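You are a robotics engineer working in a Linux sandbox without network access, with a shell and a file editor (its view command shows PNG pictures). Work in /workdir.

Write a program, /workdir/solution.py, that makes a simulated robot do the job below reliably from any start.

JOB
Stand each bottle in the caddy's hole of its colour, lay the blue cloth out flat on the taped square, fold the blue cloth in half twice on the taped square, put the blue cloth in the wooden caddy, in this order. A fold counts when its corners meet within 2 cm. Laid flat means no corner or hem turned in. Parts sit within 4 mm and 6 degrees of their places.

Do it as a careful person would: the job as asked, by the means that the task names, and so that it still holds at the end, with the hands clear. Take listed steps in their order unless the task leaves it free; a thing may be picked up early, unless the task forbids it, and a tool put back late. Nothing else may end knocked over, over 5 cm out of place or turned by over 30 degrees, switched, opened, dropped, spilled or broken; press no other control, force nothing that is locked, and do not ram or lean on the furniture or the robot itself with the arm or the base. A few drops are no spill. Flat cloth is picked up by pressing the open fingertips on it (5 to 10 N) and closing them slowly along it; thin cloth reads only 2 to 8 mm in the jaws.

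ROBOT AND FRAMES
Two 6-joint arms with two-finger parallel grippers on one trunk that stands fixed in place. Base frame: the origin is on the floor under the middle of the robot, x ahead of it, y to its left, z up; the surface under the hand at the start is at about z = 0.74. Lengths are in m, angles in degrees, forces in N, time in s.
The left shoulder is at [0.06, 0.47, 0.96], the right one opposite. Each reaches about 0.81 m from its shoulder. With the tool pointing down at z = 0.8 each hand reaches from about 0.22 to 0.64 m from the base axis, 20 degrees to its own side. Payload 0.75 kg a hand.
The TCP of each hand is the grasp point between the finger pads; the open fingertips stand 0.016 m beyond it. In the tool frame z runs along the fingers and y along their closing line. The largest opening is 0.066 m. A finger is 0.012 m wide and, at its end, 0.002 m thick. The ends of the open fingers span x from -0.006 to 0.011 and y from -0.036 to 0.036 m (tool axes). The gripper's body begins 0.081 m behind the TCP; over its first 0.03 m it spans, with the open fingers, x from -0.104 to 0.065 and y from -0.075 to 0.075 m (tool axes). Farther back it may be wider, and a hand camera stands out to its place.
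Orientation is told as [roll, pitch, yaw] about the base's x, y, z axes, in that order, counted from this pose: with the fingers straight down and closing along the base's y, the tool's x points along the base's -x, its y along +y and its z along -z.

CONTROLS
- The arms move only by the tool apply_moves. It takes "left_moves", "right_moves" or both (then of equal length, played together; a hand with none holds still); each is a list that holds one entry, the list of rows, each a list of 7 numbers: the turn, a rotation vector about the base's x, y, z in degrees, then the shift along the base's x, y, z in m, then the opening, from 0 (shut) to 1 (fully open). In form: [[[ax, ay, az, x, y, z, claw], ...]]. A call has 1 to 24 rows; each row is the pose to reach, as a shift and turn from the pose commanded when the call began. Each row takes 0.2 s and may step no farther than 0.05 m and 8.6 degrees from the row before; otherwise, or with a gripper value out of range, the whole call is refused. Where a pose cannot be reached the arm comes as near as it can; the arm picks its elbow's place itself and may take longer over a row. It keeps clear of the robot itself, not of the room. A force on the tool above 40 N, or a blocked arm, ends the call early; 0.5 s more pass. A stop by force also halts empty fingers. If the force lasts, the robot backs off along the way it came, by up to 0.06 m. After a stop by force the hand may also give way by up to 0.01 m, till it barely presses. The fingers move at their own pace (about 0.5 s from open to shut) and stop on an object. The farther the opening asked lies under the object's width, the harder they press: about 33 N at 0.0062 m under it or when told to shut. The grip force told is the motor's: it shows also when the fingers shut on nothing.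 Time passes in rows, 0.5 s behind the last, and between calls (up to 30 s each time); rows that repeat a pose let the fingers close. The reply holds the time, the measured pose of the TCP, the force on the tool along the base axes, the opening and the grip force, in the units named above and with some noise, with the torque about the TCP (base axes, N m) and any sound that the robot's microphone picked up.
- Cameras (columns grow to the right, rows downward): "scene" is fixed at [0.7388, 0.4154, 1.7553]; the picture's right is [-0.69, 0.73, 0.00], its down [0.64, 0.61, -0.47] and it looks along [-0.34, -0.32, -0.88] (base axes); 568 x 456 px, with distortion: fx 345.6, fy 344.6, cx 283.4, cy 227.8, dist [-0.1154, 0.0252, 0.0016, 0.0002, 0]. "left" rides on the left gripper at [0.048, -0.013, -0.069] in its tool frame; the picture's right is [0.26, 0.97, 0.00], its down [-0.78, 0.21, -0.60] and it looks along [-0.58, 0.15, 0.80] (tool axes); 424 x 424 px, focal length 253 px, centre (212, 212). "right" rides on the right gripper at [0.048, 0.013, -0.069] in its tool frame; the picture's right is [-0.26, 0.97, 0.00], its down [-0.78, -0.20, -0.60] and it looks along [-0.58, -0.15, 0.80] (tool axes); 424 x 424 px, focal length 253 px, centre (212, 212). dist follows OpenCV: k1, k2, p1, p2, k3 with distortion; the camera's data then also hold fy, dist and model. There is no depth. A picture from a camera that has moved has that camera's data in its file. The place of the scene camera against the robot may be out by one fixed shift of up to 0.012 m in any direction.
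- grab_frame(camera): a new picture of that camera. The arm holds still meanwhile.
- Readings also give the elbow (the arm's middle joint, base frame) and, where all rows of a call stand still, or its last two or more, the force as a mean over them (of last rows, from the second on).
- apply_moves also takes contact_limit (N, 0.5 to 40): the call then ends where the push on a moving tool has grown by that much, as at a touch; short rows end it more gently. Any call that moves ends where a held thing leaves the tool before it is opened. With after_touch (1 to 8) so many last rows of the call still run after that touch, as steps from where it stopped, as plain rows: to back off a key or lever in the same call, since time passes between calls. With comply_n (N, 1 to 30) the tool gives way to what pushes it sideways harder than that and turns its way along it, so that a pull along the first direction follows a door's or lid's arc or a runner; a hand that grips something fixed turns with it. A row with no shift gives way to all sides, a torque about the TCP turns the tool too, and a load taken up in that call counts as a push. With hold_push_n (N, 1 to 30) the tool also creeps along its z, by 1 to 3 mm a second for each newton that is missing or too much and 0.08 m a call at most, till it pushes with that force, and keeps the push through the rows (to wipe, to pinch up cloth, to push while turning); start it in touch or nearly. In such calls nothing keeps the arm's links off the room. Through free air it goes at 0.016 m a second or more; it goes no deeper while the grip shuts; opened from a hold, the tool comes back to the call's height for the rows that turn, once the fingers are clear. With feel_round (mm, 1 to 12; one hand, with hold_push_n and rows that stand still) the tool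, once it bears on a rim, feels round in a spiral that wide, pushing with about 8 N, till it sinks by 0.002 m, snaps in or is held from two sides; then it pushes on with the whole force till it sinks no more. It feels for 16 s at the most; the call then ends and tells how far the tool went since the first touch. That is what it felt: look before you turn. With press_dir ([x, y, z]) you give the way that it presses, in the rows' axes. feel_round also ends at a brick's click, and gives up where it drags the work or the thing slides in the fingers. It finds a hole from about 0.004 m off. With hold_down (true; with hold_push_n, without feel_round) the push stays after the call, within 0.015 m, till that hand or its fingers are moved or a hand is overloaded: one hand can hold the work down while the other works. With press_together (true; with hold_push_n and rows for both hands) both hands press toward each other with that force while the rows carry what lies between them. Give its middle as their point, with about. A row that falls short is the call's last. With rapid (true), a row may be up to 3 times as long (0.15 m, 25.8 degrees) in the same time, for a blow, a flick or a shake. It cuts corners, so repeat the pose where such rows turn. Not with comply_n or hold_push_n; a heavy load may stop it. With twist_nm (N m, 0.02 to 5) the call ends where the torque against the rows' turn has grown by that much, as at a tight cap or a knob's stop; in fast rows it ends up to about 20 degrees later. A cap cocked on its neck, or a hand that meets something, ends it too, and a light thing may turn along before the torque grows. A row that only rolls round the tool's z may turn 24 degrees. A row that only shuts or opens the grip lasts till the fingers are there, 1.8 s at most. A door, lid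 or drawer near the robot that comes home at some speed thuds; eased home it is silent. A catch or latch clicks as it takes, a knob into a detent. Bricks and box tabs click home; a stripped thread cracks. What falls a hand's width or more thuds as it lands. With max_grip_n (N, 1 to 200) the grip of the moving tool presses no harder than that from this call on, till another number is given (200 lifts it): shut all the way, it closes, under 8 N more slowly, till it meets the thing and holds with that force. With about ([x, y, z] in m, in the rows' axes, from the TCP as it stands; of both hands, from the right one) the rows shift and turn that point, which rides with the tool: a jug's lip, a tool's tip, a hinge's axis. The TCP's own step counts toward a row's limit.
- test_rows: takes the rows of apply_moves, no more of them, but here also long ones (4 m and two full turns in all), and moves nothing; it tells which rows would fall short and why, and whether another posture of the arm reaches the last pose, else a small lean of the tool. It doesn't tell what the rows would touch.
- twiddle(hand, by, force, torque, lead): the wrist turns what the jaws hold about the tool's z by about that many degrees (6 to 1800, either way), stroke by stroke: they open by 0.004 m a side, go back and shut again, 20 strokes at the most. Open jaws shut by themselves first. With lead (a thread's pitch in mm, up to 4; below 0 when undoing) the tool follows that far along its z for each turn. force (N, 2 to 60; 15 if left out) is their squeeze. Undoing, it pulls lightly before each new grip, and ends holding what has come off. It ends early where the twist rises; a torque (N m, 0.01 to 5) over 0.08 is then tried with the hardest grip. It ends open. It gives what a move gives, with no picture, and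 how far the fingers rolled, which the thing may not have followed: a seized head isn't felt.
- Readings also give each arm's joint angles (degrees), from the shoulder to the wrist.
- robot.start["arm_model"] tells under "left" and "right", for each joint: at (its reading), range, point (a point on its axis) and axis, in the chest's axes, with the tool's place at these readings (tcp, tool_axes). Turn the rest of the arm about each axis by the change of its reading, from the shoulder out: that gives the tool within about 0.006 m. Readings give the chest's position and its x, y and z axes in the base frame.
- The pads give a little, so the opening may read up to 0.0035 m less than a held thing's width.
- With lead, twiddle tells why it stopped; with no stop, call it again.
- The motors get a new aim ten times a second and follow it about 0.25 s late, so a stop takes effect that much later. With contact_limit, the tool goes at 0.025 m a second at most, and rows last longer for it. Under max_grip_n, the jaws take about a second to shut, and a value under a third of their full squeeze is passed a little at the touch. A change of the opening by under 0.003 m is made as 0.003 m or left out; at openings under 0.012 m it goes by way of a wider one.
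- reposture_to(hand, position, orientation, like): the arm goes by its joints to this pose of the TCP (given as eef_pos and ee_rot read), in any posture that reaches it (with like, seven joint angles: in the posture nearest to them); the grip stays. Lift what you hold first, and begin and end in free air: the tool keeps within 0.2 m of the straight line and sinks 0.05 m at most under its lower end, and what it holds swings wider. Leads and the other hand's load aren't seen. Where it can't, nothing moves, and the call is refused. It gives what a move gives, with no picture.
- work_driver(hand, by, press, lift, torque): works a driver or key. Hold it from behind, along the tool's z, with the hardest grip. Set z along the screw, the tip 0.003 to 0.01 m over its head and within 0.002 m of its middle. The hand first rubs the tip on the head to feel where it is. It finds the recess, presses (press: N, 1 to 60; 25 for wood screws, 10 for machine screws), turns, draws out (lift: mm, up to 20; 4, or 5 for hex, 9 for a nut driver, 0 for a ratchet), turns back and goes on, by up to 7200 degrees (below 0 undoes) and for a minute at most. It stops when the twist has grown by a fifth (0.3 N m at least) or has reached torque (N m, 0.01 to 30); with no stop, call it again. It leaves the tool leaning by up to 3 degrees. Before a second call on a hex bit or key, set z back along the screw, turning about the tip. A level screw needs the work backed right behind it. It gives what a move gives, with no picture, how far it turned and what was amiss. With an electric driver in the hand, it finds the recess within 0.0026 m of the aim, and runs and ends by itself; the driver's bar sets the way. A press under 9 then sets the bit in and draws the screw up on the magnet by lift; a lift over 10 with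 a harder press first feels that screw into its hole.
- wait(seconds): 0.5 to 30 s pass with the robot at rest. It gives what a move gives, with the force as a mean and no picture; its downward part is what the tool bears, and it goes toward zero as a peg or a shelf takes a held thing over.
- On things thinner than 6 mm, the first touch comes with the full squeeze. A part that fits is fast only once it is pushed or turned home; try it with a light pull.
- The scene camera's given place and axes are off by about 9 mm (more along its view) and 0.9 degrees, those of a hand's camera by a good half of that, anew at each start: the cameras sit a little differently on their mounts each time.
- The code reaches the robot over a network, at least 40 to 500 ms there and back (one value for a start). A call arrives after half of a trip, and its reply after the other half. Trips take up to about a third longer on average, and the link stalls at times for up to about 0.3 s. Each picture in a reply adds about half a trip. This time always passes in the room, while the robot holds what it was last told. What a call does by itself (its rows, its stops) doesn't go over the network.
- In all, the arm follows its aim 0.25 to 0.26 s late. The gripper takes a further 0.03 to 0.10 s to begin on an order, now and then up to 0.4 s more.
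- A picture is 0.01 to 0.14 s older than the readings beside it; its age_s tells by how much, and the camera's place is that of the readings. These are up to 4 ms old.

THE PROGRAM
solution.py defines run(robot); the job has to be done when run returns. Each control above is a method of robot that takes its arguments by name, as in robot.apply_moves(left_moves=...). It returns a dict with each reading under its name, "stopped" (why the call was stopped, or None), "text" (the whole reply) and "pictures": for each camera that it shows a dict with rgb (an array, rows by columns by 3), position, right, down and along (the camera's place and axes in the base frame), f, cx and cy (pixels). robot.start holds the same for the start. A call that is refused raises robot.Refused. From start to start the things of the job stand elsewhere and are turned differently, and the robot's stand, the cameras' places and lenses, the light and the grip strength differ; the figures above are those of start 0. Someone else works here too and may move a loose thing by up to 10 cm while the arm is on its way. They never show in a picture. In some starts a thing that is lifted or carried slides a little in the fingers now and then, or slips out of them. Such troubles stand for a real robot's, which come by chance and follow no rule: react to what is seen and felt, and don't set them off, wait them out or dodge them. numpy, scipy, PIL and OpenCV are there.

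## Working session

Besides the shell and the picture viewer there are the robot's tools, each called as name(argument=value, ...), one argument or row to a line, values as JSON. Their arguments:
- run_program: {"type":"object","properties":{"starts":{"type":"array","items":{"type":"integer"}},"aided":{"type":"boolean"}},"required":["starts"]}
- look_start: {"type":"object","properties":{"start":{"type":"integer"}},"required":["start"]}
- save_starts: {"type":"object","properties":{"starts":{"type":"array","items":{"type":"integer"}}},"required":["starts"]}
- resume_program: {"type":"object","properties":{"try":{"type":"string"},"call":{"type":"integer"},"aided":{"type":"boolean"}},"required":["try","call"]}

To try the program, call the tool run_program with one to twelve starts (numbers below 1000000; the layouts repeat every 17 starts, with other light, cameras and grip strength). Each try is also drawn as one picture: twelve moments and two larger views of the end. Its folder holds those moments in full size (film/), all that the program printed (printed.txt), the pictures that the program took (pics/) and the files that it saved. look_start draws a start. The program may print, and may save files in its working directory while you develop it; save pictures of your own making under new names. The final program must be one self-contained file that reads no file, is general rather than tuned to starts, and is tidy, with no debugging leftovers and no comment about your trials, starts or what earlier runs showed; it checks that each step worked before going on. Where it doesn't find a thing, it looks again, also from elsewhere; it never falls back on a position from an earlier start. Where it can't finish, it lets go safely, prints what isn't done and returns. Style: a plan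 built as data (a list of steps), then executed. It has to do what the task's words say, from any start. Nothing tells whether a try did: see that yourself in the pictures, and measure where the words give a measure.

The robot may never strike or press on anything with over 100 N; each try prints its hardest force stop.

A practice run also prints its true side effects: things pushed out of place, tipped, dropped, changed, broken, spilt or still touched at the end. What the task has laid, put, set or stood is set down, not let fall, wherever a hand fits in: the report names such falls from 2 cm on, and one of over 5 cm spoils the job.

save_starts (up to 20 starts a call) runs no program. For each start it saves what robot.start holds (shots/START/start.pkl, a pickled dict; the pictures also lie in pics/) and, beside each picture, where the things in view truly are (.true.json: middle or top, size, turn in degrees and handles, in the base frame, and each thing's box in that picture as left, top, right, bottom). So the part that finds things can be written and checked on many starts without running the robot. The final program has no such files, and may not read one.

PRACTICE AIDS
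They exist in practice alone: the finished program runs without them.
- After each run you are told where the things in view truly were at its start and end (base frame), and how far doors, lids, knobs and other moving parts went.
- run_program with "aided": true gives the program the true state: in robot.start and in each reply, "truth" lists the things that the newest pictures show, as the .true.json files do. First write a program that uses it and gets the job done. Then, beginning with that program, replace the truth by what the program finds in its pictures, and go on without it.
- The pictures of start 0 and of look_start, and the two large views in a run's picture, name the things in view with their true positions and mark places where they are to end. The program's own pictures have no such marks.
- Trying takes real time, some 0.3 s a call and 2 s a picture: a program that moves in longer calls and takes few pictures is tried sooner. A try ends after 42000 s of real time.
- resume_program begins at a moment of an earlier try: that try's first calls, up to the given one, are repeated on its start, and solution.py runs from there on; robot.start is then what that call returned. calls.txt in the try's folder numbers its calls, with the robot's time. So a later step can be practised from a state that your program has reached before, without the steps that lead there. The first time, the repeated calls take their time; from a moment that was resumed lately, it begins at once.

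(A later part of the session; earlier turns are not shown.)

```bash
cd /workdir/dev; sed -n 278,330p m5_cloth.py; cat m6_plan.py; cat e13.py; cat devlog.py
```

```text
                options = self.feasible(Pinch(arm, spot, along(yaw + 90), 0.0, JAW, yaw, lean, 3) for lean in LEANS)
                if options:
                    return easiest(options)
        raise Trouble("the cloth is out of reach")

    def fetch(self):
        """Takes the cloth by its middle and lays it on the square."""
        whim = self.chance.uniform(-1, 1, 3) * [0.03, 0.03, 80] * (self.misses > 0)
        pinch = self.middle_pinch(self.find(), whim)
        for height in (0.22, 0.14):
            hand = pinch.hand
            self.move(leg(**{hand: to(at(pinch.place, height), pinch.R, 1.0), OTHER[hand]: resting(OTHER[hand])}),
                      leg(**{hand: to()}))
            heap = Outline([self.rig.look(hand)], pinch.place, 0.22)
            if not heap.found:
                raise Trouble("the cloth is not where it was")
            pinch = self.middle_pinch(heap, whim)
        if self.misses or self.bottles.caddy.in_tray(pinch.place):
            pinch.force = FIRM_PRESS
        say("FETCH", pinch.hand, pinch.place)  #dev
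        self.move(leg(**{pinch.hand: to(at(pinch.place, HOVER), pinch.R, 1.0)}))
        self.take(pinch)
        self.heap_on_square(pinch.hand)

    # Opening it up.

    def trail(self, hand):
        """Lets the cloth hang from one hand and draws it out across the square; the other hand then looks."""
        other, side = OTHER[hand], SIDE[hand]
        start, end = np.array([-0.18, -0.14 * side]), np.array([0.11, 0.17 * side])
        way = unit(end - start)
        R = tool(heading(way) - 90 * side)
        self.move(leg(**{hand: to(at((self.arms[hand].aim[0][:2] + start) / 2, 0.25)), other: resting(other)}),
                  leg(**{hand: to(at(start, HANG), R)}), leg(rows=3, **{hand: to()}),
                  leg(0.035, **{hand: to(at(end - 0.11 * way, 0.04))}), leg(0.03, **{hand: to(at(end, 0.02))}))
        self.check_holds([hand])
        self.move(leg(**{other: overlooking(other)}), leg(**{other: to()}))
        outline = Outline([self.rig.look(other)])
        SPY.log[-1]["tag"] = "trail"  #dev
        return outline

    def tip_pinches(self, hand, vertex):
        """The pinches at a pointed place, each with how little it is liked."""
        return [(pinch.awkwardness + abs(turn) / 25 + 1.5 * (pinch.sense != SIDE[hand]), pinch) for turn in (0, -25, 25)
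                for pinch in self.pinches(hand, vertex.place, along(heading(vertex.outward) + turn), 0.03, vertex=vertex)]

    def first_hold(self, outline):
        options = [(min(vertex.unlike_corner, 6.0) + cost / 2 + self.chance.random(), pinch)
                   for vertex in sorted(outline.vertices, key=lambda v: v.unlike_corner)[:5]
                   for hand in HANDS for cost, pinch in self.tip_pinches(hand, vertex)]
        return min(options, key=lambda option: option[0], default=(0, None))[1]

    def second_hold(self, holder, outline):
# ---------------------------------------------------------------- the plan

TIME_LIMIT = 3800.0


class Step(NamedTuple):
    """One part of the job. act is repeated till is_done sees its result; set_free tidies up after a mishap."""

    name: str
    is_done: Callable
    act: Callable
    set_free: Callable
    tries: int
    # Whether the step can only begin on what the one before it has left.
    builds_on_last: bool = False


def make_plan(rig):
    bottles = Bottles(rig)
    cloth = Cloth(rig, bottles)
    return [
        Step("find the taped square", rig.has_bearings, rig.get_bearings, rig.rest, 3),
        Step("stand each bottle in its hole", bottles.all_stand, bottles.stand_next, bottles.set_free, 20),
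        Step("lay the cloth flat on the square", cloth.is_flat, cloth.flatten, cloth.set_free, 60),
        Step("fold the cloth in half", cloth.is_halved, cloth.fold_once, cloth.set_free, 18, True),
        Step("fold the cloth in half again", cloth.is_quartered, cloth.fold_twice, cloth.set_free, 30, True),
        Step("put the cloth in the caddy", cloth.is_stowed, cloth.stow, cloth.set_free, 12, True),
        Step("take the hands clear", rig.is_resting, rig.rest, rig.rest, 2),
    ]


def execute(plan, mishaps, in_time):
    """Works through the plan, going back where an earlier result is lost; gives the steps left undone."""
    index, tries = 0, [0] * len(plan)
    while index < len(plan):
        step = plan[index]
        try:
            if step.is_done():
                say("DONE", step.name); SPY.save()  #dev
                index += 1
                continue
            if step.builds_on_last and not plan[index - 1].is_done():
                index -= 1
                continue
            if tries[index] >= step.tries or not in_time():
                break
            step.act()
        except mishaps as mishap:
            print(f"{step.name}: {mishap}")
            say("MISHAP", step.name, mishap)  #dev
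            for _ in range(3):
                with suppress(*mishaps):
                    step.set_free()
                    break
        tries[index] += 1
        if tries[index] > step.tries:
            break
    return plan[index:]


def run(robot):
    rig, mishaps = Rig(robot), (Trouble, robot.Refused)
    undone = execute(make_plan(rig), mishaps, lambda: rig.time < TIME_LIMIT)
    if undone:
        with suppress(*mishaps):
            rig.rest()
    print("Not done: " + "; ".join(step.name for step in undone) if undone else "All steps are done.")
@harness
def run(robot):
    t0 = time.time()
    TUNE.update(pics=True, loose=0.012, hem_forces=[7.0, 11.0], shift=[0.0, 1.0, 1.0, 2.0], lean=[-8, -8, -2], force=[13.0, 16.0, 19.0], ridge=[0, 0, 1, 2, 3])
    rig, mishaps = Rig(robot), (Trouble, robot.Refused)
    plan, in_time = make_plan(rig), lambda: time.time() - t0 < 9000
    undone = execute(plan, mishaps, in_time)
    while not undone and in_time() and not os.environ.get("V"):
        say("AGAIN")
        undone = execute(plan[2:], mishaps, in_time)
    rig.rest()
# ---------------------------------------------------------------- development harness (not in the final program)
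import os, pickle, re, time, traceback
np.set_printoptions(suppress=True, linewidth=200, precision=4)
START = int((re.findall(r"start(\d+)", os.getcwd()) or [0])[-1])
OUT = open("out.txt", "w") if "runs" in os.getcwd() else None
SPY = None
TUNE = dict(pics=False, loose=0.0, hem_forces=[7.0], shift=[1.0], lean=[-8], force=[15.0], ridge=[0])

def close_up(cloth, corner, tag):
    hand, yaw = ("left", -45) if tag == "corner" else ("right", -100)
    cloth.rig.move(leg(**{hand: to(at(corner + 0.012 * along(yaw), 0.09), tool(yaw), 1.0)}), leg(**{hand: to()}))
    cloth.rig.look(hand, tag)

def say(*a):
    print(f"[{SPY.n} t={SPY.t}]" if SPY else "", *a, file=OUT, flush=True)

class Spy:
    def __init__(self, robot):
        global SPY
        SPY = self
        self.robot, self.start, self.Refused = robot, robot.start, robot.Refused
        self.n, self.t, self.truth, self.log, self.calls, self.tag = 0, 0, robot.start.get("truth"), [], [], ""
        self.last, self.origin, self.known, self.rig = robot.start, np.array([0.432, 0, 0]), {}, None
        self.note(robot.start)
    def note(self, r):
        if "left_eef_pos" in r: self.last, self.t = r, r["t"]
        for x in r.get("truth") or []:
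            self.known[x["name"] + (" top" if "top" in x else "")] = x
            if x["name"] == "taped square": self.origin = np.array([*x["top"][:2], 0])
    def __getattr__(self, name):
        def call(**k):
            r = getattr(self.robot, name)(**k)
            self.n += 1
            self.note(r)
            self.calls.append((name, k, {a: b for a, b in r.items() if a != "pictures"}))
            if r.get("stopped"): say("STOPPED", r["stopped"])
            extra = [l for l in r.get("text", "").split("\n") if name != "grab_frame" and l and not l.startswith(("t:", "left_", "right_", "chest", "left joints", "right joints"))]
            if extra: say("   ", extra)
            return r
        return call
    def cloth(self):
        c = self.known.get("blue cloth")
        return None if c is None else np.array(c["own_corners"]) - self.origin
    def save(self):
        pickle.dump(self.log, open("log.pkl", "wb"))
        pickle.dump(dict(start=self.start, calls=self.calls), open("calls.pkl", "wb"))

_look = Rig.look
def logged_look(self, camera, tag=""):
    view = _look(self, camera)
    if SPY:
        SPY.rig = self
        state = {k: v for k, v in view.__dict__.items() if k in ("p", "R", "focal", "centre", "lens", "tool")}
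        SPY.log.append(dict(n=SPY.n, t=SPY.t, cam=camera, tag=tag or SPY.tag, jpg=cv2.imencode(".jpg", view.rgb, [cv2.IMWRITE_JPEG_QUALITY, 96, cv2.IMWRITE_JPEG_SAMPLING_FACTOR, cv2.IMWRITE_JPEG_SAMPLING_FACTOR_444])[1], view=state, clear=np.packbits(view.clear > 0.5),
                            truth=dict(SPY.known), origin=SPY.origin, hands={h: (*a.pose(), a.opening) for h, a in self.arms.items()},
                            cal=(self.calibration.errors, self.calibration.evidence, self.calibration.information.astype(np.float64), self.calibration.rough_stand)))
    return view
Rig.look = logged_look

def show(rig, tag, *hands):
    for h in hands or HANDS:
        a = rig.arms[h]; p, R = a.pose()
        say(tag, h, "p", p, "miss mm", np.round((p - a.aim[0]) * 1000, 1), "deg", round(turn_between(R, a.aim[1]), 1), "F", a.force, "op", a.opening)

def truth_of(colour, place):
    x = SPY.known.get(colour + " squeeze bottle")
    return None if x is None or place is None else (np.round((place - (np.array(x["centre"]) - SPY.origin)[:2]) * 1000, 1).tolist(), round(x["centre"][2] - 0.794, 4), x["tilt"])

def report_bottles(b):
    c = SPY.known.get("wooden caddy")
    say("BOTTLES caddy", np.round(b.caddy.middle, 4), round(b.caddy.yaw, 1), "".join(k[0] for k in b.caddy.colours), "true", c and np.array(c["centre"]) - SPY.origin - [0.0825, 0, 0], "stood", {k: truth_of(k, b.caddy.hole(k)) for k in b.stood}, "loose", {k: truth_of(k, p) for k, p in b.loose.items()})

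def cloth_mm():
    C = SPY.cloth()
    return None if C is None else np.round((C - at([0, 0])) * 1000).astype(int).tolist()

def report_cloth(o):
    SPY.log[-1]["tag"], SPY.log[-2]["tag"] = "surveyr", "surveyl"
    say("SURVEY open", SPY.known.get("blue cloth", {}).get("lies_open"), cloth_mm(), "area", round(o.area / 0.265 ** 2, 2), o.found and [np.round(np.array(x) * k).astype(int).tolist() for x, k in zip((o.sides, o.skew, o.gaps), (1000, 1, 1000))])

def report_hold(pinch):
    C = SPY.cloth()
    say("   hold", pinch.hand, "op", round(pinch.arm.opening * 1000, 1), "grip", pinch.arm.grip, "corners at", None if C is None else np.round(np.linalg.norm(C - pinch.arm.pose()[0], axis=1) * 1000).astype(int).tolist())

def harness(body):
    def run(robot):
        spy = Spy(robot)
        t = time.time()
        try:
            body(spy)
        except Exception:
            say(traceback.format_exc()); print("EXCEPTION")
        finally:
            say("real seconds", round(time.time() - t)); spy.save()
    return run

def resumed(robot, folder, call):
    """A rig and its parts as they were at that call of an earlier try."""
    old = pickle.load(open(f"/workdir/runs/{folder}/calls.pkl", "rb"))
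    log = [e for e in pickle.load(open(f"/workdir/runs/{folder}/log.pkl", "rb")) if e["n"] <= call]
    robot.start = old["start"]
    robot.known, robot.origin = dict(log[-1]["truth"]), log[-1]["origin"]
    rig = Rig(robot)
    cache = f"/workdir/tmp/cal_{folder}.pkl"
    cal = log[-1].get("cal") or (pickle.load(open(cache, "rb")) if os.path.exists(cache) else None)
    c = rig.calibration
    rig.square_found = True
    if cal:
        c.errors, c.evidence, c.information, c.rough_stand = cal
    else:
        c.rough_stand = np.r_[-robot.origin[:2], 0]
        for hand, arm in rig.arms.items():
            rig.calibrate_mount(arm, View(old["start"]["pictures"][hand]))
    reply = robot.wait(seconds=0.5)
    for arm in rig.arms.values():
        arm.read(reply); arm.resume(); arm.claw = min(1.0, arm.opening / JAW)
        if cal: arm.mount_known, arm.calibrations = True, 3
    if not cal:
        rig.get_bearings()
        pickle.dump((c.errors, c.evidence, c.information, c.rough_stand), open(cache, "wb"))
    bottles = Bottles(rig)
    bottles.caddy = Caddy((np.array(robot.known["wooden caddy"]["centre"]) - robot.origin)[:2] - [0.0825, 0], 0.0, ["black", "teal", "violet", "white"])
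    bottles.stood = set(COLOURS)
    return rig, bottles, Cloth(rig, bottles)

def spread_of(C=None):
    C = SPY.cloth() if C is None else C
    D = cdist(C, C) * 1000
    return np.round(D[np.triu_indices(4, 1)]).astype(int).tolist()
```

```bash
cd /workdir/dev; sed -n 1,470p m1_core.py
```

```text
from contextlib import suppress
from functools import cached_property
from itertools import permutations, product
from typing import Callable, NamedTuple

import cv2
import numpy as np
from scipy.ndimage import gaussian_filter1d, minimum_filter1d, uniform_filter1d
from scipy.optimize import brentq, least_squares, linear_sum_assignment
from scipy.spatial.distance import cdist
from scipy.spatial.transform import Rotation

cv2.setNumThreads(1)

HANDS = ("left", "right")
SIDE = {"left": 1, "right": -1}
OTHER = {"left": "right", "right": "left"}
# The table's height, its edge toward the robot (x) and the wall on its right (y).
TABLE, TABLE_EDGE, WALL = 0.74, -0.21, -0.685
UP = np.array([0.0, 0.0, 1.0])

# The gripper. Poses in this program are those of the point midway between the fingertips.
JAW = 0.066
TIP = np.array([0.004, 0.0, 0.016])
TIP_CORNERS = np.array([[x, y, 0.0158] for y in (-0.033, 0.033) for x in (0.009, -0.0014)])
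POINTING_DOWN = np.diag([-1.0, 1.0, -1.0])

# The joints: dead band by friction and sag (degrees), stiffness (N m a degree).
JOINTS = [0, 1, 3, 4, 5, 6]
FRICTION = np.array([0.15, 0.85, 0.45, 0.13, 0.25, 0.2])
SAG = np.array([0.0, -1.1, 0.0, 0.0, -0.3, 0.0])
STIFFNESS = np.array([4.0, 4.0, 6.0, 3.0, 4.0, 2.0])
FRICTION_FORCE = 3.0
# A turn that takes up the slack of the joints that a plain lift does not move.
SLACK = np.array([0.35, 0.0, 0.0, 0.3, 0.0, 0.8])
# How far the wrist may go from the shoulder, and how far the elbow stays bent (degrees).
SPAN, LEAST_BEND = 0.586, 30.0

# The taped square: half the distance between the tapes' middles along x and y, and the tape's width.
SQUARE_HALF = np.array([0.16, 0.18])
TAPE = 0.02


class Trouble(Exception):
    """An attempt at a step has gone wrong."""


class Stopped(Trouble):
    """The robot has ended a move early."""


# ---------------------------------------------------------------- geometry

def unit(v):
    v = np.asarray(v, float)
    return v / (np.linalg.norm(v, axis=-1, keepdims=True) + 1e-12)


def dist(a, b):
    return float(np.linalg.norm(np.asarray(a, float) - b))


def at(xy, height=0.0):
    """The point that high above a place on the table."""
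    xy = np.asarray(xy, float)[..., :2]
    return np.concatenate([xy, np.full(xy.shape[:-1] + (1,), TABLE + height)], -1)


def heading(v):
    return float(np.degrees(np.arctan2(v[1], v[0])))


def along(degrees):
    return np.array([np.cos(np.radians(degrees)), np.sin(np.radians(degrees))])


def wrap(degrees, period=360.0):
    return (degrees + period / 2) % period - period / 2


def exp_rot(vector):
    return Rotation.from_rotvec(vector).as_matrix()


def log_rot(matrix):
    return Rotation.from_matrix(matrix).as_rotvec()


def turn_between(a, b):
    return float(np.degrees(np.linalg.norm(log_rot(a @ b.T))))


def tool(yaw=0.0, lean=0.0, roll=0.0):
    """Fingers down and closing across the heading yaw, their tips swung forward by lean."""
    return Rotation.from_euler("xyz", [roll, -lean, yaw], degrees=True).as_matrix() @ POINTING_DOWN


def swing_from(a, b):
    """The shortest turn (a rotation vector) that takes the direction a to b."""
    axis = np.cross(a, b)
    return unit(axis) * np.arctan2(np.linalg.norm(axis), a @ b)


def swing_and_yaw(R):
    """A hand's axes as a tilt (a rotation vector) of the upright hand with some heading."""
    swing = swing_from(-UP, R[:, 2])
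    return swing, heading(exp_rot(-swing) @ R[:, 1]) - 90


def hand_shape(p, R, opening=JAW):
    """Points on the fingers, the camera, the body and the wrist of a hand."""
    fingers = [(x * (0.0085 + 0.15 * h), y * (opening / 2 + thick), h) for h in np.arange(0, 0.09, 0.02)
               for x in (-1, 1) for y in (-1, 1) for thick in (0, 0.003 + 0.5 * h)]
    camera = product((0.03, 0.05, 0.07), (-0.03, 0, 0.03), (0.068,))
    body = product(np.linspace(-0.108, 0.061, 7), np.linspace(-0.075, 0.075, 7), (0.097, 0.127))
    wrist = product((-0.05, 0, 0.05), (-0.05, 0, 0.05), (0.16, 0.19, 0.22, 0.25))
    return p + (np.array([*fingers, *camera, *body, *wrist]) * [1, 1, -1]) @ R.T


# ---------------------------------------------------------------- cameras

class View:
    """A picture with its camera's place p and axes R."""

    def __init__(self, picture):
        self.rgb = np.ascontiguousarray(picture["rgb"][..., :3])
        self.p = np.array(picture["position"], float)
        axes = np.array([picture["right"], picture["down"], picture["along"]], float)
        self.R = Rotation.from_matrix(axes.T).as_matrix()
        self.focal = np.array([picture["f"], picture.get("fy", picture["f"])], float)
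        self.centre = np.array([picture["cx"], picture["cy"]], float) - 0.5
        self.lens = None if picture.get("dist") is None else np.array(picture["dist"], float)
        self.log = np.log(cv2.GaussianBlur(self.rgb.astype(np.float32), (0, 0), 0.7) + 4)
        self.clear = np.ones(self.rgb.shape[:2], np.float32)

    @cached_property
    def grey(self):
        """The colour of the bare table, as a logarithm."""
        pixels = np.stack(np.meshgrid(*[np.arange(2, size, 5.0) for size in self.rgb.shape[1::-1]]), -1).reshape(-1, 2)
        places, shades = self.hit(pixels), read_pixels(self.log, pixels)
        bare = ((read_pixels(self.clear, pixels) > 0.99) & (np.ptp(shades, axis=1) < 0.4)
                & (places[:, 0] > -SQUARE_HALF[0] - 0.03) & (np.linalg.norm(places - self.p * [1, 1, 0] - TABLE * UP, axis=1) < 0.4))
        return np.median(shades[bare], 0) if bare.sum() > 50 else np.full(3, np.median(shades))

    def project(self, points):
        local = (np.asarray(points, float) - self.p) @ self.R
        xy = local[..., :2] / np.maximum(local[..., 2:], 1e-3)
        if self.lens is not None:
            k1, k2, p1, p2, k3 = self.lens
            x, y = xy[..., 0], xy[..., 1]
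            r2 = np.minimum(x * x + y * y, 2.0)
            k = 1 + r2 * (k1 + r2 * (k2 + r2 * k3))
            xy = np.stack([x * k + 2 * p1 * x * y + p2 * (r2 + 2 * x * x),
                           y * k + p1 * (r2 + 2 * y * y) + 2 * p2 * x * y], -1)
        return xy * self.focal + self.centre

    def rays(self, pixels):
        xy = (np.asarray(pixels, float) - self.centre) / self.focal
        if self.lens is not None:
            xy = cv2.undistortPoints(xy.reshape(-1, 1, 2), np.eye(3), self.lens).reshape(xy.shape)
        return np.concatenate([xy, np.ones_like(xy[..., :1])], -1) @ self.R.T

    def hit(self, pixels, height=0.0):
        """Where the pixels' rays meet the level that high above the table."""
        rays = self.rays(pixels)
        return self.p + rays * ((TABLE + height - self.p[2]) / np.minimum(rays[..., 2:], -1e-3))

    def sample(self, image, points):
        """The image's values at points in space; zero outside it."""
        return read_pixels(image, self.project(points))


def read_pixels(image, pixels):
    flat = np.clip(pixels, -9, 9999).astype(np.float32).reshape(-1, 2)
    grid = np.resize(flat, (-(-len(flat) // 1024), 1024, 2))
    values = cv2.remap(image, grid, None, cv2.INTER_LINEAR).reshape((-1,) + image.shape[2:])
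    return values[:len(flat)].reshape(pixels.shape[:-1] + image.shape[2:])


def edge_offsets(profiles, offsets):
    """Where each profile rises most steeply, and how steeply."""
    slope = np.maximum(gaussian_filter1d(profiles, 1.5, axis=-1, order=1, mode="nearest"), 0)
    peak = slope.max(-1, keepdims=True)
    near = np.abs(np.arange(slope.shape[-1]) - slope.argmax(-1)[..., None]) <= 6
    weight = np.maximum(slope - 0.5 * peak, 0) * near + 1e-9
    return (weight * offsets).sum(-1) / weight.sum(-1), peak[..., 0]


def fit_line(points):
    """The line (nx, ny, c) with nx x + ny y + c = 0 through most of the points."""
    points = np.asarray(points, np.float32)
    dx, dy, x, y = cv2.fitLine(points, cv2.DIST_L1, 0, 1e-5, 1e-4).ravel().astype(float)
    return np.array([-dy, dx, dy * x - dx * y])


def crossing(a, b):
    point = np.cross(a, b)
    return point[:2] / (point[2] if abs(point[2]) > 1e-9 else 1e-9)


def find_fingertips(view, side, expected):
    """The four corners of the open fingertips in a hand camera's picture, or None."""
    grey = view.log.mean(2)
    corners = []
    for finger, edge_headings in enumerate(((174, 118), (29, 78))):
        first, second = expected[2 * finger:2 * finger + 2]
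        before, after = (along(h) * [side, 1] * 40 for h in edge_headings)
        outline = np.array([first + before, first, second, second + after])
        ways = unit(np.diff(outline, axis=0))
        outward = ways[:, ::-1] * [1, -1] * side * (1 - 2 * finger)
        shares = np.linspace(0.2, 0.8, 12)[:, None]
        spots = outline[:-1, None] + np.diff(outline, axis=0)[:, None] * shares
        shifts = np.stack(np.meshgrid(*[np.arange(-40, 41, 1.5)] * 2), -1).reshape(-1, 1, 1, 2)
        contrast = (read_pixels(grey, spots + shifts + 3 * outward[:, None])
                    - read_pixels(grey, spots + shifts - 3 * outward[:, None]))
        score = np.clip(contrast, -0.6, 0.6).mean((1, 2))
        if score.max() < 0.25:
            return None
        spots = spots + shifts[score.argmax()]
        offsets = np.arange(-5, 5.1, 0.4)
        across = read_pixels(np.exp(grey), spots[:, :, None] + offsets[:, None] * outward[:, None, None])
        edges = spots + edge_offsets(across, offsets)[0][..., None] * outward[:, None]
        lines = [fit_line(edge) for edge in edges]
        corners += [crossing(lines[0], lines[1]), crossing(lines[1], lines[2])]
    return np.array(corners)


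def tape_likeness(view):
    """Per pixel: how yellow, how bright, whether seen."""
    warm = (view.log[..., 0] + view.log[..., 1]) / 2
    return np.dstack([warm - view.log[..., 2], warm, view.clear])


def band_score(middle, one_side, other_side):
    """Above 0.4 where a band is brighter and yellower than the like ground on both its sides."""
    rise = np.minimum(middle - one_side, middle - other_side)
    unlike = np.abs(one_side - other_side)
    score = np.minimum(rise[..., 0] / 0.15, rise[..., 1] / 0.2) - unlike[..., 1] - 2 * unlike[..., 0]
    return np.where(np.minimum(one_side[..., 2], other_side[..., 2]) > 0.99, score, -1.0)


def square_sides(step):
    """For each side of the square: the axis across it, its sign, and points along its middle."""
    for axis in (0, 1):
        for sign in (-1, 1):
            run = np.arange(0.025 - SQUARE_HALF[1 - axis], SQUARE_HALF[1 - axis] - 0.024, step)
            points = np.zeros((len(run), 2))
            points[:, axis], points[:, 1 - axis] = sign * SQUARE_HALF[axis], run
            yield axis, sign, points


def search_square(view):
    """The centre and heading of the taped square wherever it shows best in a view, or None."""
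    cell = 0.004
    xs, ys = np.arange(0.0, 1.0, cell), np.arange(-0.6, 0.6, cell)
    plan = cv2.blur(view.sample(tape_likeness(view), at(np.stack(np.meshgrid(xs, ys, indexing="ij"), -1))), (2, 2))
    bands = [band_score(plan, np.roll(plan, 5, a), np.roll(plan, -5, a)) > 0.4 for a in (0, 1)]
    bands = [cv2.GaussianBlur(b.astype(np.float32), (0, 0), 2) for b in bands]
    best = (0.35, None)
    for yaw in np.arange(-24, 25, 2.0):
        votes = 0
        for axis, _, points in square_sides(0.02):
            shifts = np.round(points @ [along(yaw), along(yaw + 90)] / cell).astype(int)
            votes = votes + np.sqrt(np.mean([np.roll(bands[axis], -s, (0, 1)) for s in shifts], 0)) / 4
        i, j = np.unravel_index(votes.argmax(), votes.shape)
        if votes[i, j] > best[0]:
            best = (votes[i, j], (np.array([xs[i], ys[j]]), yaw))
    return best[1]


def tape_edges(view, features, reach):
    """Rows (u, v, axis, coordinate): pixels on the tape's edges and where they belong."""
    offsets = np.arange(-reach - TAPE, reach + TAPE, 0.001)
    width, flank = 20, 16
    rows = []
    for axis, sign, points in square_sides(0.008):
        across = np.eye(2)[axis]
        strips = view.sample(features, at(points[:, None] + offsets[:, None] * across))
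        ground = uniform_filter1d(strips, 6, axis=1)
        score = band_score(uniform_filter1d(strips, 12, axis=1), np.roll(ground, flank, 1), np.roll(ground, -flank, 1))
        score[:, :width] = score[:, -width:] = -1
        for i in np.flatnonzero(score.max(1) > 0.4):
            for edge in (-1, 1):
                span = score[i].argmax() + edge * np.arange(flank, 2, -1)
                offset = edge_offsets(strips[i, span, :2].sum(1), offsets[span])[0]
                pixel = view.project(at(points[i] + offset * across))
                rows.append([*pixel, axis, sign * SQUARE_HALF[axis] + edge * TAPE / 2])
    return np.array(rows).reshape(-1, 4)


def register(view, shift_doubt, turn_doubt):
    """Corrects the view's camera pose by the tape; gives the fit's information matrix, or None."""
    p, R = view.p, view.R
    features = tape_likeness(view)
    doubt = np.repeat([shift_doubt, turn_doubt], 3)
    change = np.zeros(6)
    stages = ((0.05, 0.008), (0.025, 0.003), (0.008, 0.001))

    def misfit(x, rows, scale):
        view.p, view.R = p + x[:3], exp_rot(x[3:]) @ R
        errors = view.hit(rows[:, :2])[np.arange(len(rows)), rows[:, 2].astype(int)] - rows[:, 3]
        return np.r_[errors, x / doubt * scale]

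    for reach, scale in stages[0 if turn_doubt > 0.03 else 1:]:
        rows = tape_edges(view, features, reach)
        if len(rows) < 30:
            view.p, view.R = p, R
            return None
        fit = least_squares(misfit, change, loss="cauchy", f_scale=scale, args=(rows, scale))
        change = fit.x
        good = np.abs(misfit(change, rows, scale)[:-6]) < 0.002
    if good.mean() < 0.8:
        view.p, view.R = p, R
        return None
    slopes = fit.jac[:-6][good] / 0.0015
    return slopes.T @ slopes


# ---------------------------------------------------------------- arms

class Calibration:
    """What the pictures tell of the robot's stand and of each arm's errors.

    Positions in this program are told from the middle of the taped square, x away from the robot.
    """

    # Joint offsets (6), a shift of the whole arm (3), shift (3) and turn (3) of the camera on its mount.
    ARM_DOUBT = np.r_[np.radians([1.2, 0.6, 0.8, 3.0, 2.5, 2.5]), 0.005, 0.005, 0.003, [0.004] * 3, [0.006] * 3]

    def __init__(self):
        doubt = np.r_[self.ARM_DOUBT, self.ARM_DOUBT, 0.04, 0.04, 0.07]
        self.errors, self.evidence, self.information = np.zeros(33), np.zeros(33), np.diag(doubt ** -2.0)
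        self.rough_stand = np.zeros(3)

    def stand(self):
        """The place and axes of the robot's base."""
        x, y, yaw = self.rough_stand + self.errors[30:]
        return np.array([x, y, 0.0]), exp_rot(yaw * UP)

    def state(self):
        return self.errors, self.evidence, self.information

    def take(self, misfit, weight):
        """Takes in a measurement whose misfit depends on the errors."""
        evidence, information = self.evidence, self.information
        for _ in range(3):
            errors, base = self.errors, misfit()
            slopes = []
            for step in np.eye(33) * 1e-5:
                self.errors = errors + step
                slopes.append((misfit() - base) / 1e-5)
            slopes = np.array(slopes)
            self.information = information + slopes @ weight @ slopes.T
            self.evidence = evidence + slopes @ weight @ (errors @ slopes - base)
            self.errors = np.linalg.solve(self.information, self.evidence)


class Arm:
    """One arm: its kinematics and what it was last told."""

    def __init__(self, name, start, calibration):
        self.name, self.side, self.calibration = name, SIDE[name], calibration
        self.share = slice(0, 15) if name == "left" else slice(15, 30)
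        model = start["arm_model"][name]
        origin, axes = np.array(start["chest position"]), np.array(start["chest axes"])
        self.zero = np.array(model["at"])[JOINTS]
        self.limits = np.array(model["range"], float)[JOINTS].T
        self.limits[0, 2] = LEAST_BEND
        self.pivots = origin + np.array(model["point"])[JOINTS] @ axes
        self.axes = unit(np.array(model["axis"])[JOINTS] @ axes)
        self.home = (origin + np.array(model["tcp"]) @ axes,
                     Rotation.from_matrix((np.array(model["tool_axes"]) @ axes).T).as_matrix())
        self.wrist = -TIP - UP * ((self.home[0] - self.pivots[4]) @ self.home[1][:, 2])
        self.mount_known, self.calibrations = False, 0
        self.q = self.zero.copy()
        self.read(start)
        view = View(start["pictures"][name])
        p, R = self.forward(self.q)[:2]
        self.mount = ((view.p - p) @ R, R.T @ view.R)
        self.claw = min(1.0, self.opening / JAW)
        self.resume()

    @property
    def errors(self):
        return self.calibration.errors[self.share]

    @property
    def shoulder(self):
        origin, axes = self.calibration.stand()
        return origin + axes @ (self.pivots[1] + self.errors[6:9])

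    def forward(self, q):
        """The TCP's place, axes and Jacobian as the motors tell them."""
        turns = exp_rot(self.axes * np.radians(q - self.zero)[:, None])
        R, shift, pivots, axes = np.eye(3), np.zeros(3), [], []
        for turn, pivot, axis in zip(turns, self.pivots, self.axes):
            pivots.append(R @ pivot + shift)
            axes.append(R @ axis)
            R = R @ turn
            shift = pivots[-1] - R @ pivot
        p = R @ self.home[0] + shift
        return p, R @ self.home[1], np.vstack([np.cross(axes, p - np.array(pivots)).T, np.array(axes).T])

    def inverse(self, p, R, q):
        """Joint angles near q for that TCP pose, and by how much they miss it."""
        weight = np.array([1, 1, 1, 0.2, 0.2, 0.2])
        for _ in range(40):
            p_now, R_now, jacobian = self.forward(q)
            miss = np.r_[p - p_now, log_rot(R @ R_now.T)] * weight
            if np.linalg.norm(miss) < 1e-4:
                break
            jacobian = jacobian * weight[:, None]
            step = np.degrees(np.linalg.solve(jacobian.T @ jacobian + 2e-5 * np.eye(6), jacobian.T @ miss))
            q = np.clip(q + step * min(1.0, 15 / np.abs(step).max()), *self.limits)
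        return q, float(np.linalg.norm(miss))

    def true_tcp(self, q):
        p, R = self.forward(q + np.degrees(self.errors[:6]))[:2]
        origin, axes = self.calibration.stand()
        return origin + axes @ (p + self.errors[6:9]), axes @ R

    def pose(self, q=None):
        """Where the fingertips truly are."""
        p, R = self.true_tcp(self.q if q is None else q)
        return p + R @ TIP, R

    def solve(self, p, R, q=None):
        """The motor readings (near q) that bring the fingertips to that pose, and by how much they miss it."""
        facing, offsets = self.facing(p), np.degrees(self.errors[:6])
        usual = np.array([-self.side * facing, 30, 75, 0, 70, self.side * wrap(swing_and_yaw(R)[1] - facing)])
        origin, axes = self.calibration.stand()
        goal = (p - R @ TIP - origin) @ axes - self.errors[6:9], axes.T @ R
        best = self.inverse(*goal, usual if q is None else q + offsets)
        if q is not None and best[1] > 0.003:
            best = min(best, self.inverse(*goal, usual), key=lambda found: found[1])
        return best[0] - offsets, best[1]

    def overreach(self, p, R):
        return dist(p + R @ self.wrist, self.shoulder) - SPAN

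    def eased(self, p, R):
        """The axes R, tilted outward just as far as the arm's length needs."""
        across = np.r_[along(self.facing(p) - 90), 0]

        def excess(angle):
            return self.overreach(p, exp_rot(across * angle) @ R)

        if excess(0.0) <= 0:
            return R
        return exp_rot(across * (brentq(excess, 0.0, 1.0, xtol=1e-4) if excess(1.0) < 0 else 1.0)) @ R

    def facing(self, p):
        return heading(np.asarray(p)[:2] - self.shoulder[:2])

    def yaw_of(self, p, R):
        """The hand's heading, counted so that it never passes the wrist's end."""
        return self.facing(p) + wrap(swing_and_yaw(R)[1] - self.facing(p))

    def reaches(self, p, R):
        """Whether the pose is reached clear of the joints' ends and of the stretched postures."""
        if self.overreach(p, R) > -0.004:
            return False
        q, miss = self.solve(p, R)
        margin = np.array([5, 4, 4, 5, 4, 10])
        return miss < 0.001 and q[4] > 12 and (q > self.limits[0] + margin).all() and (q < self.limits[1] - margin).all()

    def read(self, reply):
        turn = Rotation.from_euler("xyz", reply[self.name + "_ee_rot"], degrees=True).as_matrix()
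        rounded = np.array(reply[self.name + "_joint angles"])[JOINTS]
        q, miss = self.inverse(np.array(reply[self.name + "_eef_pos"]), turn @ POINTING_DOWN, rounded)
```

```bash
cd /workdir/dev; sed -n 470,720p m1_core.py
```

```text
        q, miss = self.inverse(np.array(reply[self.name + "_eef_pos"]), turn @ POINTING_DOWN, rounded)
        self.q = q if np.abs(q - rounded).max() < 1.0 else rounded
        self.opening, self.grip = reply[self.name + "_opening"], reply[self.name + "_grip_force"]
        self.force = np.array(reply[self.name + "_force"])

    def resume(self):
        """Takes the present posture as the one that was asked for."""
        self.wanted, self.drag, self.push = self.q.copy(), np.zeros(6), np.zeros(3)
        self.told = self.forward(self.q + SAG)[:2]
        self.aim = self.pose()

    def order(self, p, R, push):
        """The TCP pose to command for a fingertip pose, allowing for sag, friction and a push."""
        q = self.solve(p, self.eased(p, R), self.wanted)[0]
        self.drag = np.clip(self.drag + (q - self.wanted) / 0.08, -1, 1)
        self.wanted, self.aim, self.push = q, (p, R), push
        give = self.forward(q)[2][:3].T @ push / STIFFNESS
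        return self.forward(np.clip(q + SAG + FRICTION * self.drag + give, *(self.limits + [[0.5], [-0.5]])))[:2]

    def learn_offset(self):
        """In free air, what the arm is off by shows where its command truly lies."""
        found = self.wanted + 0.9 * (self.q - self.wanted)
        (p, R), (p_wanted, R_wanted) = self.forward(found)[:2], self.forward(self.wanted)[:2]
        self.told, self.wanted = (self.told[0] + p - p_wanted, R @ R_wanted.T @ self.told[1]), found

    def camera(self):
        p, R = self.true_tcp(self.q)
        return p + R @ (self.mount[0] + self.errors[9:12]), R @ exp_rot(self.errors[12:]) @ self.mount[1]

    def tips_in_picture(self, view, points=TIP_CORNERS):
        local = (points * [1, self.side, 1] - self.mount[0] - self.errors[9:12]) @ exp_rot(self.errors[12:]) @ self.mount[1]
        return local[:, :2] / local[:, 2:] * view.focal + view.centre


def between(a, b, shares, turn=None):
    """Waypoints (p, R, claw, push) on the straight way from a to b; the hand turns the short way or by turn."""
    (swing, yaw), (last_swing, last_yaw) = swing_and_yaw(a[1]), swing_and_yaw(b[1])
    turn = wrap(last_yaw - yaw) if turn is None else turn
    return [(a[0] + (b[0] - a[0]) * s, exp_rot(swing + (last_swing - swing) * s) @ tool(yaw + turn * s),
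             a[2] + (b[2] - a[2]) * s, a[3] + (b[3] - a[3]) * s) for s in shares]


def to(p=None, R=None, claw=None, press=0.0):
    """A goal for one hand; what is left out stays as it is. press: its push on the table, in N."""
    return None if p is None else np.asarray(p, float), R, claw, -press * UP


def leg(step=0.042, rows=1, **goals):
    """A straight stretch for the named hands, in at least that many rows of at most that step."""
    return goals, step, rows


def resting(hand):
    return to([-0.12, SIDE[hand] * 0.42, TABLE + 0.32], tool(-SIDE[hand] * 45), 1.0)


class Rig:
    """The robot with both its arms and its cameras."""

    def __init__(self, robot):
        self.robot = robot
        self.calibration = Calibration()
        self.arms = {hand: Arm(hand, robot.start, self.calibration) for hand in HANDS}
        self.square_found, self.moves, self.time = False, 0, 0.0

    def route(self, legs):
        hands = [hand for hand in HANDS if any(hand in goals for goals, _, _ in legs)]
        now = {h: (*self.arms[h].aim, self.arms[h].claw, self.arms[h].push) for h in hands}
        paths = {h: [] for h in hands}
        for goals, step, rows in legs:
            ends = {h: tuple(old if new is None else new for old, new in zip(now[h], goals.get(h, now[h])))
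                    for h in hands}
            turns = {h: self.arms[h].yaw_of(*ends[h][:2]) - self.arms[h].yaw_of(*now[h][:2]) for h in hands}
            for h in hands:
                angle = max(abs(turns[h]), turn_between(ends[h][1], now[h][1]))
                rows = max(rows, dist(ends[h][0], now[h][0]) / step, angle / 7.4)
            rows = int(np.ceil(rows))
            for h in hands:
                paths[h] += between(now[h], ends[h], np.arange(1, rows + 1) / rows, turns[h])
            now = ends
        return paths

    def commands(self, paths):
        """Rows {hand: (p, R, claw, 0)} of commanded poses, none farther apart than a row may step."""
        rows = [{h: (*self.arms[h].told, self.arms[h].claw, 0) for h in paths}]
        for waypoints in zip(*paths.values()):
            last = rows[-1]
            row = {h: (*self.arms[h].order(p, R, push), claw, 0) for h, (p, R, claw, push) in zip(paths, waypoints)}
            parts = max(max(dist(row[h][0], last[h][0]) / 0.0495, turn_between(row[h][1], last[h][1]) / 8.55) for h in row)
            parts = max(1, int(np.ceil(parts)))
            pieces = {h: between(last[h], row[h], np.arange(1, parts + 1) / parts) for h in row}
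            rows += [{h: pieces[h][k] for h in row} for k in range(parts)]
        return rows[1:]

    def move(self, *legs, free=True, **options):
        """Plays the legs. free: the hands end in free air."""
        self.follow(self.route(legs), free, **options)

    def follow(self, paths, free, **options):
        rows = self.commands(paths)
        self.moves += 1
        for first in range(0, len(rows), 24):
            part = rows[first:first + 24]
            moves = {}
            for hand in paths:
                p0, R0 = self.arms[hand].told
                moves[hand + "_moves"] = [[[*np.degrees(log_rot(R @ R0.T)).tolist(), *(p - p0).tolist(),
                                            float(np.clip(claw, 0, 1))] for p, R, claw, _ in (row[hand] for row in part)]]
            reply = self.robot.apply_moves(**moves, **options)
            self.time = reply["t"]
            for arm in self.arms.values():
                arm.read(reply)
            for hand in paths:
                p, R, self.arms[hand].claw, _ = part[-1][hand]
                self.arms[hand].told = (p, R)
            if reply["stopped"]:
                for hand in paths:
                    self.arms[hand].resume()
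                raise Stopped(reply["stopped"])
        for hand in paths:
            if free and not self.arms[hand].push.any():
                self.arms[hand].learn_offset()

    def come_anew(self, **goals):
        """Comes down on the goals from a little above, so that the joints' friction acts as it did before."""
        aside = {}
        for hand, (p, R, _, _) in goals.items():
            arm = self.arms[hand]
            aside[hand] = to(*arm.pose(arm.solve(p + 0.009 * UP, arm.eased(p, R), arm.wanted)[0] + SLACK))
        self.move(leg(rows=2, **aside), leg(rows=2, **goals))

    def settle(self, hands, tolerance=0.002, upright=0.003):
        """Works off what the hands still miss their aim by."""
        for _ in range(3):
            misses = {h: self.arms[h].pose()[0] - self.arms[h].aim[0] for h in hands}
            say("      settle", {h: np.round(m * 1000, 1).tolist() for h, m in misses.items()})  #dev
            off = [h for h, miss in misses.items() if np.hypot(*miss[:2]) > tolerance or abs(miss[2]) > upright]
            if not off:
                return
            self.come_anew(**{h: to(*self.arms[h].aim) for h in off})

    def press(self, forces):
        """Presses the fingertips down from just over the table; gives for each hand the push to ask for."""
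        asked = dict(forces)
        for _ in range(4):
            self.move(leg(rows=2, **{h: to(press=asked[h]) for h in forces}), leg(**{h: to(press=asked[h]) for h in forces}))
            lacking = {h: force + FRICTION_FORCE - self.arms[h].force[2] for h, force in forces.items()}
            say("press", asked, {h: (self.arms[h].force.tolist(), round(self.arms[h].pose()[0][2] - TABLE, 4)) for h in forces})  #dev
            if all(-5 < lack < 2 for lack in lacking.values()):
                break
            asked = {h: float(np.clip(asked[h] + 0.8 * lacking[h], 1, force + 11)) for h, force in forces.items()}
        return asked

    def rest(self):
        """Lifts both hands and takes them aside."""
        if self.square_found:
            self.move(leg(**{h: to(at(arm.aim[0], max(0.2, arm.aim[0][2] - TABLE))) for h, arm in self.arms.items()}),
                      leg(**{hand: resting(hand) for hand in HANDS}))

    def is_resting(self):
        return all(dist(arm.pose()[0], resting(hand)[0]) < 0.05 for hand, arm in self.arms.items())

    def look(self, camera):
        """A new picture, its camera's pose corrected as well as is known."""
        view = View(self.robot.grab_frame(camera=camera)["pictures"][camera])
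        if camera == "scene":
            origin, axes = self.calibration.stand()
            view.p, view.R = origin + axes @ view.p, axes @ view.R
            if self.square_found:
                register(view, 0.03, 0.04)
            return view
        arm = self.arms[camera]
        if not arm.mount_known and arm.opening > JAW - 0.001:
            self.calibrate_mount(arm, view)
        view.clear = self.clear_of_fingers(arm, view)
        view.p, view.R = arm.camera()
        if self.square_found:
            arm.calibrations += self.calibrate_arm(arm, view)
        view.tool = arm.pose()  #dev
        return view

    def find_square(self, camera):
        """Looks for the taped square, from whose middle all positions are told from then on."""
        found = search_square(self.look(camera))
        if found:
            centre, yaw = found
            self.calibration.rough_stand = np.array([-centre @ along(yaw), -centre @ along(yaw + 90), -np.radians(yaw)])
            self.square_found = True
            for arm in self.arms.values():
                arm.aim = arm.pose(arm.wanted)
        return self.square_found

    def get_bearings(self):
        """Finds the taped square and calibrates both arms on it."""
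        for hand in HANDS:
            self.look(hand)
        if not self.square_found and not any(self.find_square(camera) for camera in ("scene", *HANDS)):
            self.move(leg(**{hand: to([0.3, SIDE[hand] * 0.25, TABLE + 0.35], tool(-SIDE[hand] * 70), 1.0) for hand in HANDS}))
            raise Trouble("the taped square is not to be seen")
        for place, height, yaw, lean in (((-0.08, 0.21), 0.35, -90, 10), ((0.0, 0.2), 0.24, -90, 0), ((-0.12, 0.16), 0.25, -20, 0)):
            self.move(leg(**{h: to(at(np.array(place) * [1, SIDE[h]], height), tool(SIDE[h] * yaw, lean), 1.0) for h in HANDS}),
                      leg(left=to(), right=to()))
            for hand in HANDS:
                self.look(hand)
        say("calibrated", [(a.calibrations, a.mount_known) for a in self.arms.values()], self.calibration.stand()[0])  #dev
        self.move(leg(left=resting("left")))

    def has_bearings(self):
        return all(arm.calibrations > 0 for arm in self.arms.values())

    def calibrate_mount(self, arm, view):
        """The open fingertips in the picture tell how the camera sits on the hand."""
        tips = find_fingertips(view, arm.side, arm.tips_in_picture(view))
        if tips is None:
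            return
        fit, before = self.calibration, self.calibration.state()
        fit.take(lambda: (arm.tips_in_picture(view) - tips).ravel(), np.eye(8))
        arm.mount_known = np.abs(arm.tips_in_picture(view) - tips).max() < 2.5
        if not arm.mount_known:
            fit.errors, fit.evidence, fit.information = before

    def calibrate_arm(self, arm, view):
        """The tape in the picture tells where the hand truly is; gives whether it showed well enough."""
        doubt = np.diag(np.linalg.inv(self.calibration.information))[arm.share]
        information = register(view, *((0.02, 0.08) if doubt[3:5].sum() > np.radians(1.5) ** 2 else (0.004, 0.012)))
        if information is None:
            return False
        scatter = np.diag(np.repeat([0.0007, 0.002], 3) ** 2)

        def misfit():
            p, R = arm.camera()
            return np.r_[p - view.p, log_rot(R @ view.R.T)]

        self.calibration.take(misfit, information @ np.linalg.inv(np.eye(6) + scatter @ information))
        trust = np.linalg.inv(scatter)
        change = np.linalg.solve(information + trust, trust @ misfit())
        view.p, view.R = view.p + change[:3], exp_rot(change[3:]) @ view.R
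        return True

    @staticmethod
    def clear_of_fingers(arm, view):
        """One where the hand's own fingers do not hide the view."""
        clear = np.ones(view.rgb.shape[:2], np.float32)
        for sign in (-1, 1):
            inner = arm.opening / 2 - 0.001
            section = [(0.011, 0.003, 0.017), (-0.003, 0.003, 0.017), (0.021, 0.022, -0.024), (-0.016, 0.02, -0.06)]
            points = np.array([[x, sign * (inner + y), z] for x, thick, z in section for y in (0, thick)]
                              + [[0.024, sign * (inner + 0.05), -0.03], [-0.016, sign * (inner + 0.05), -0.06]])
            hull = cv2.convexHull(np.round(arm.tips_in_picture(view, points)).astype(np.int32))
            cv2.fillConvexPoly(clear, hull, 0)
        return clear
```

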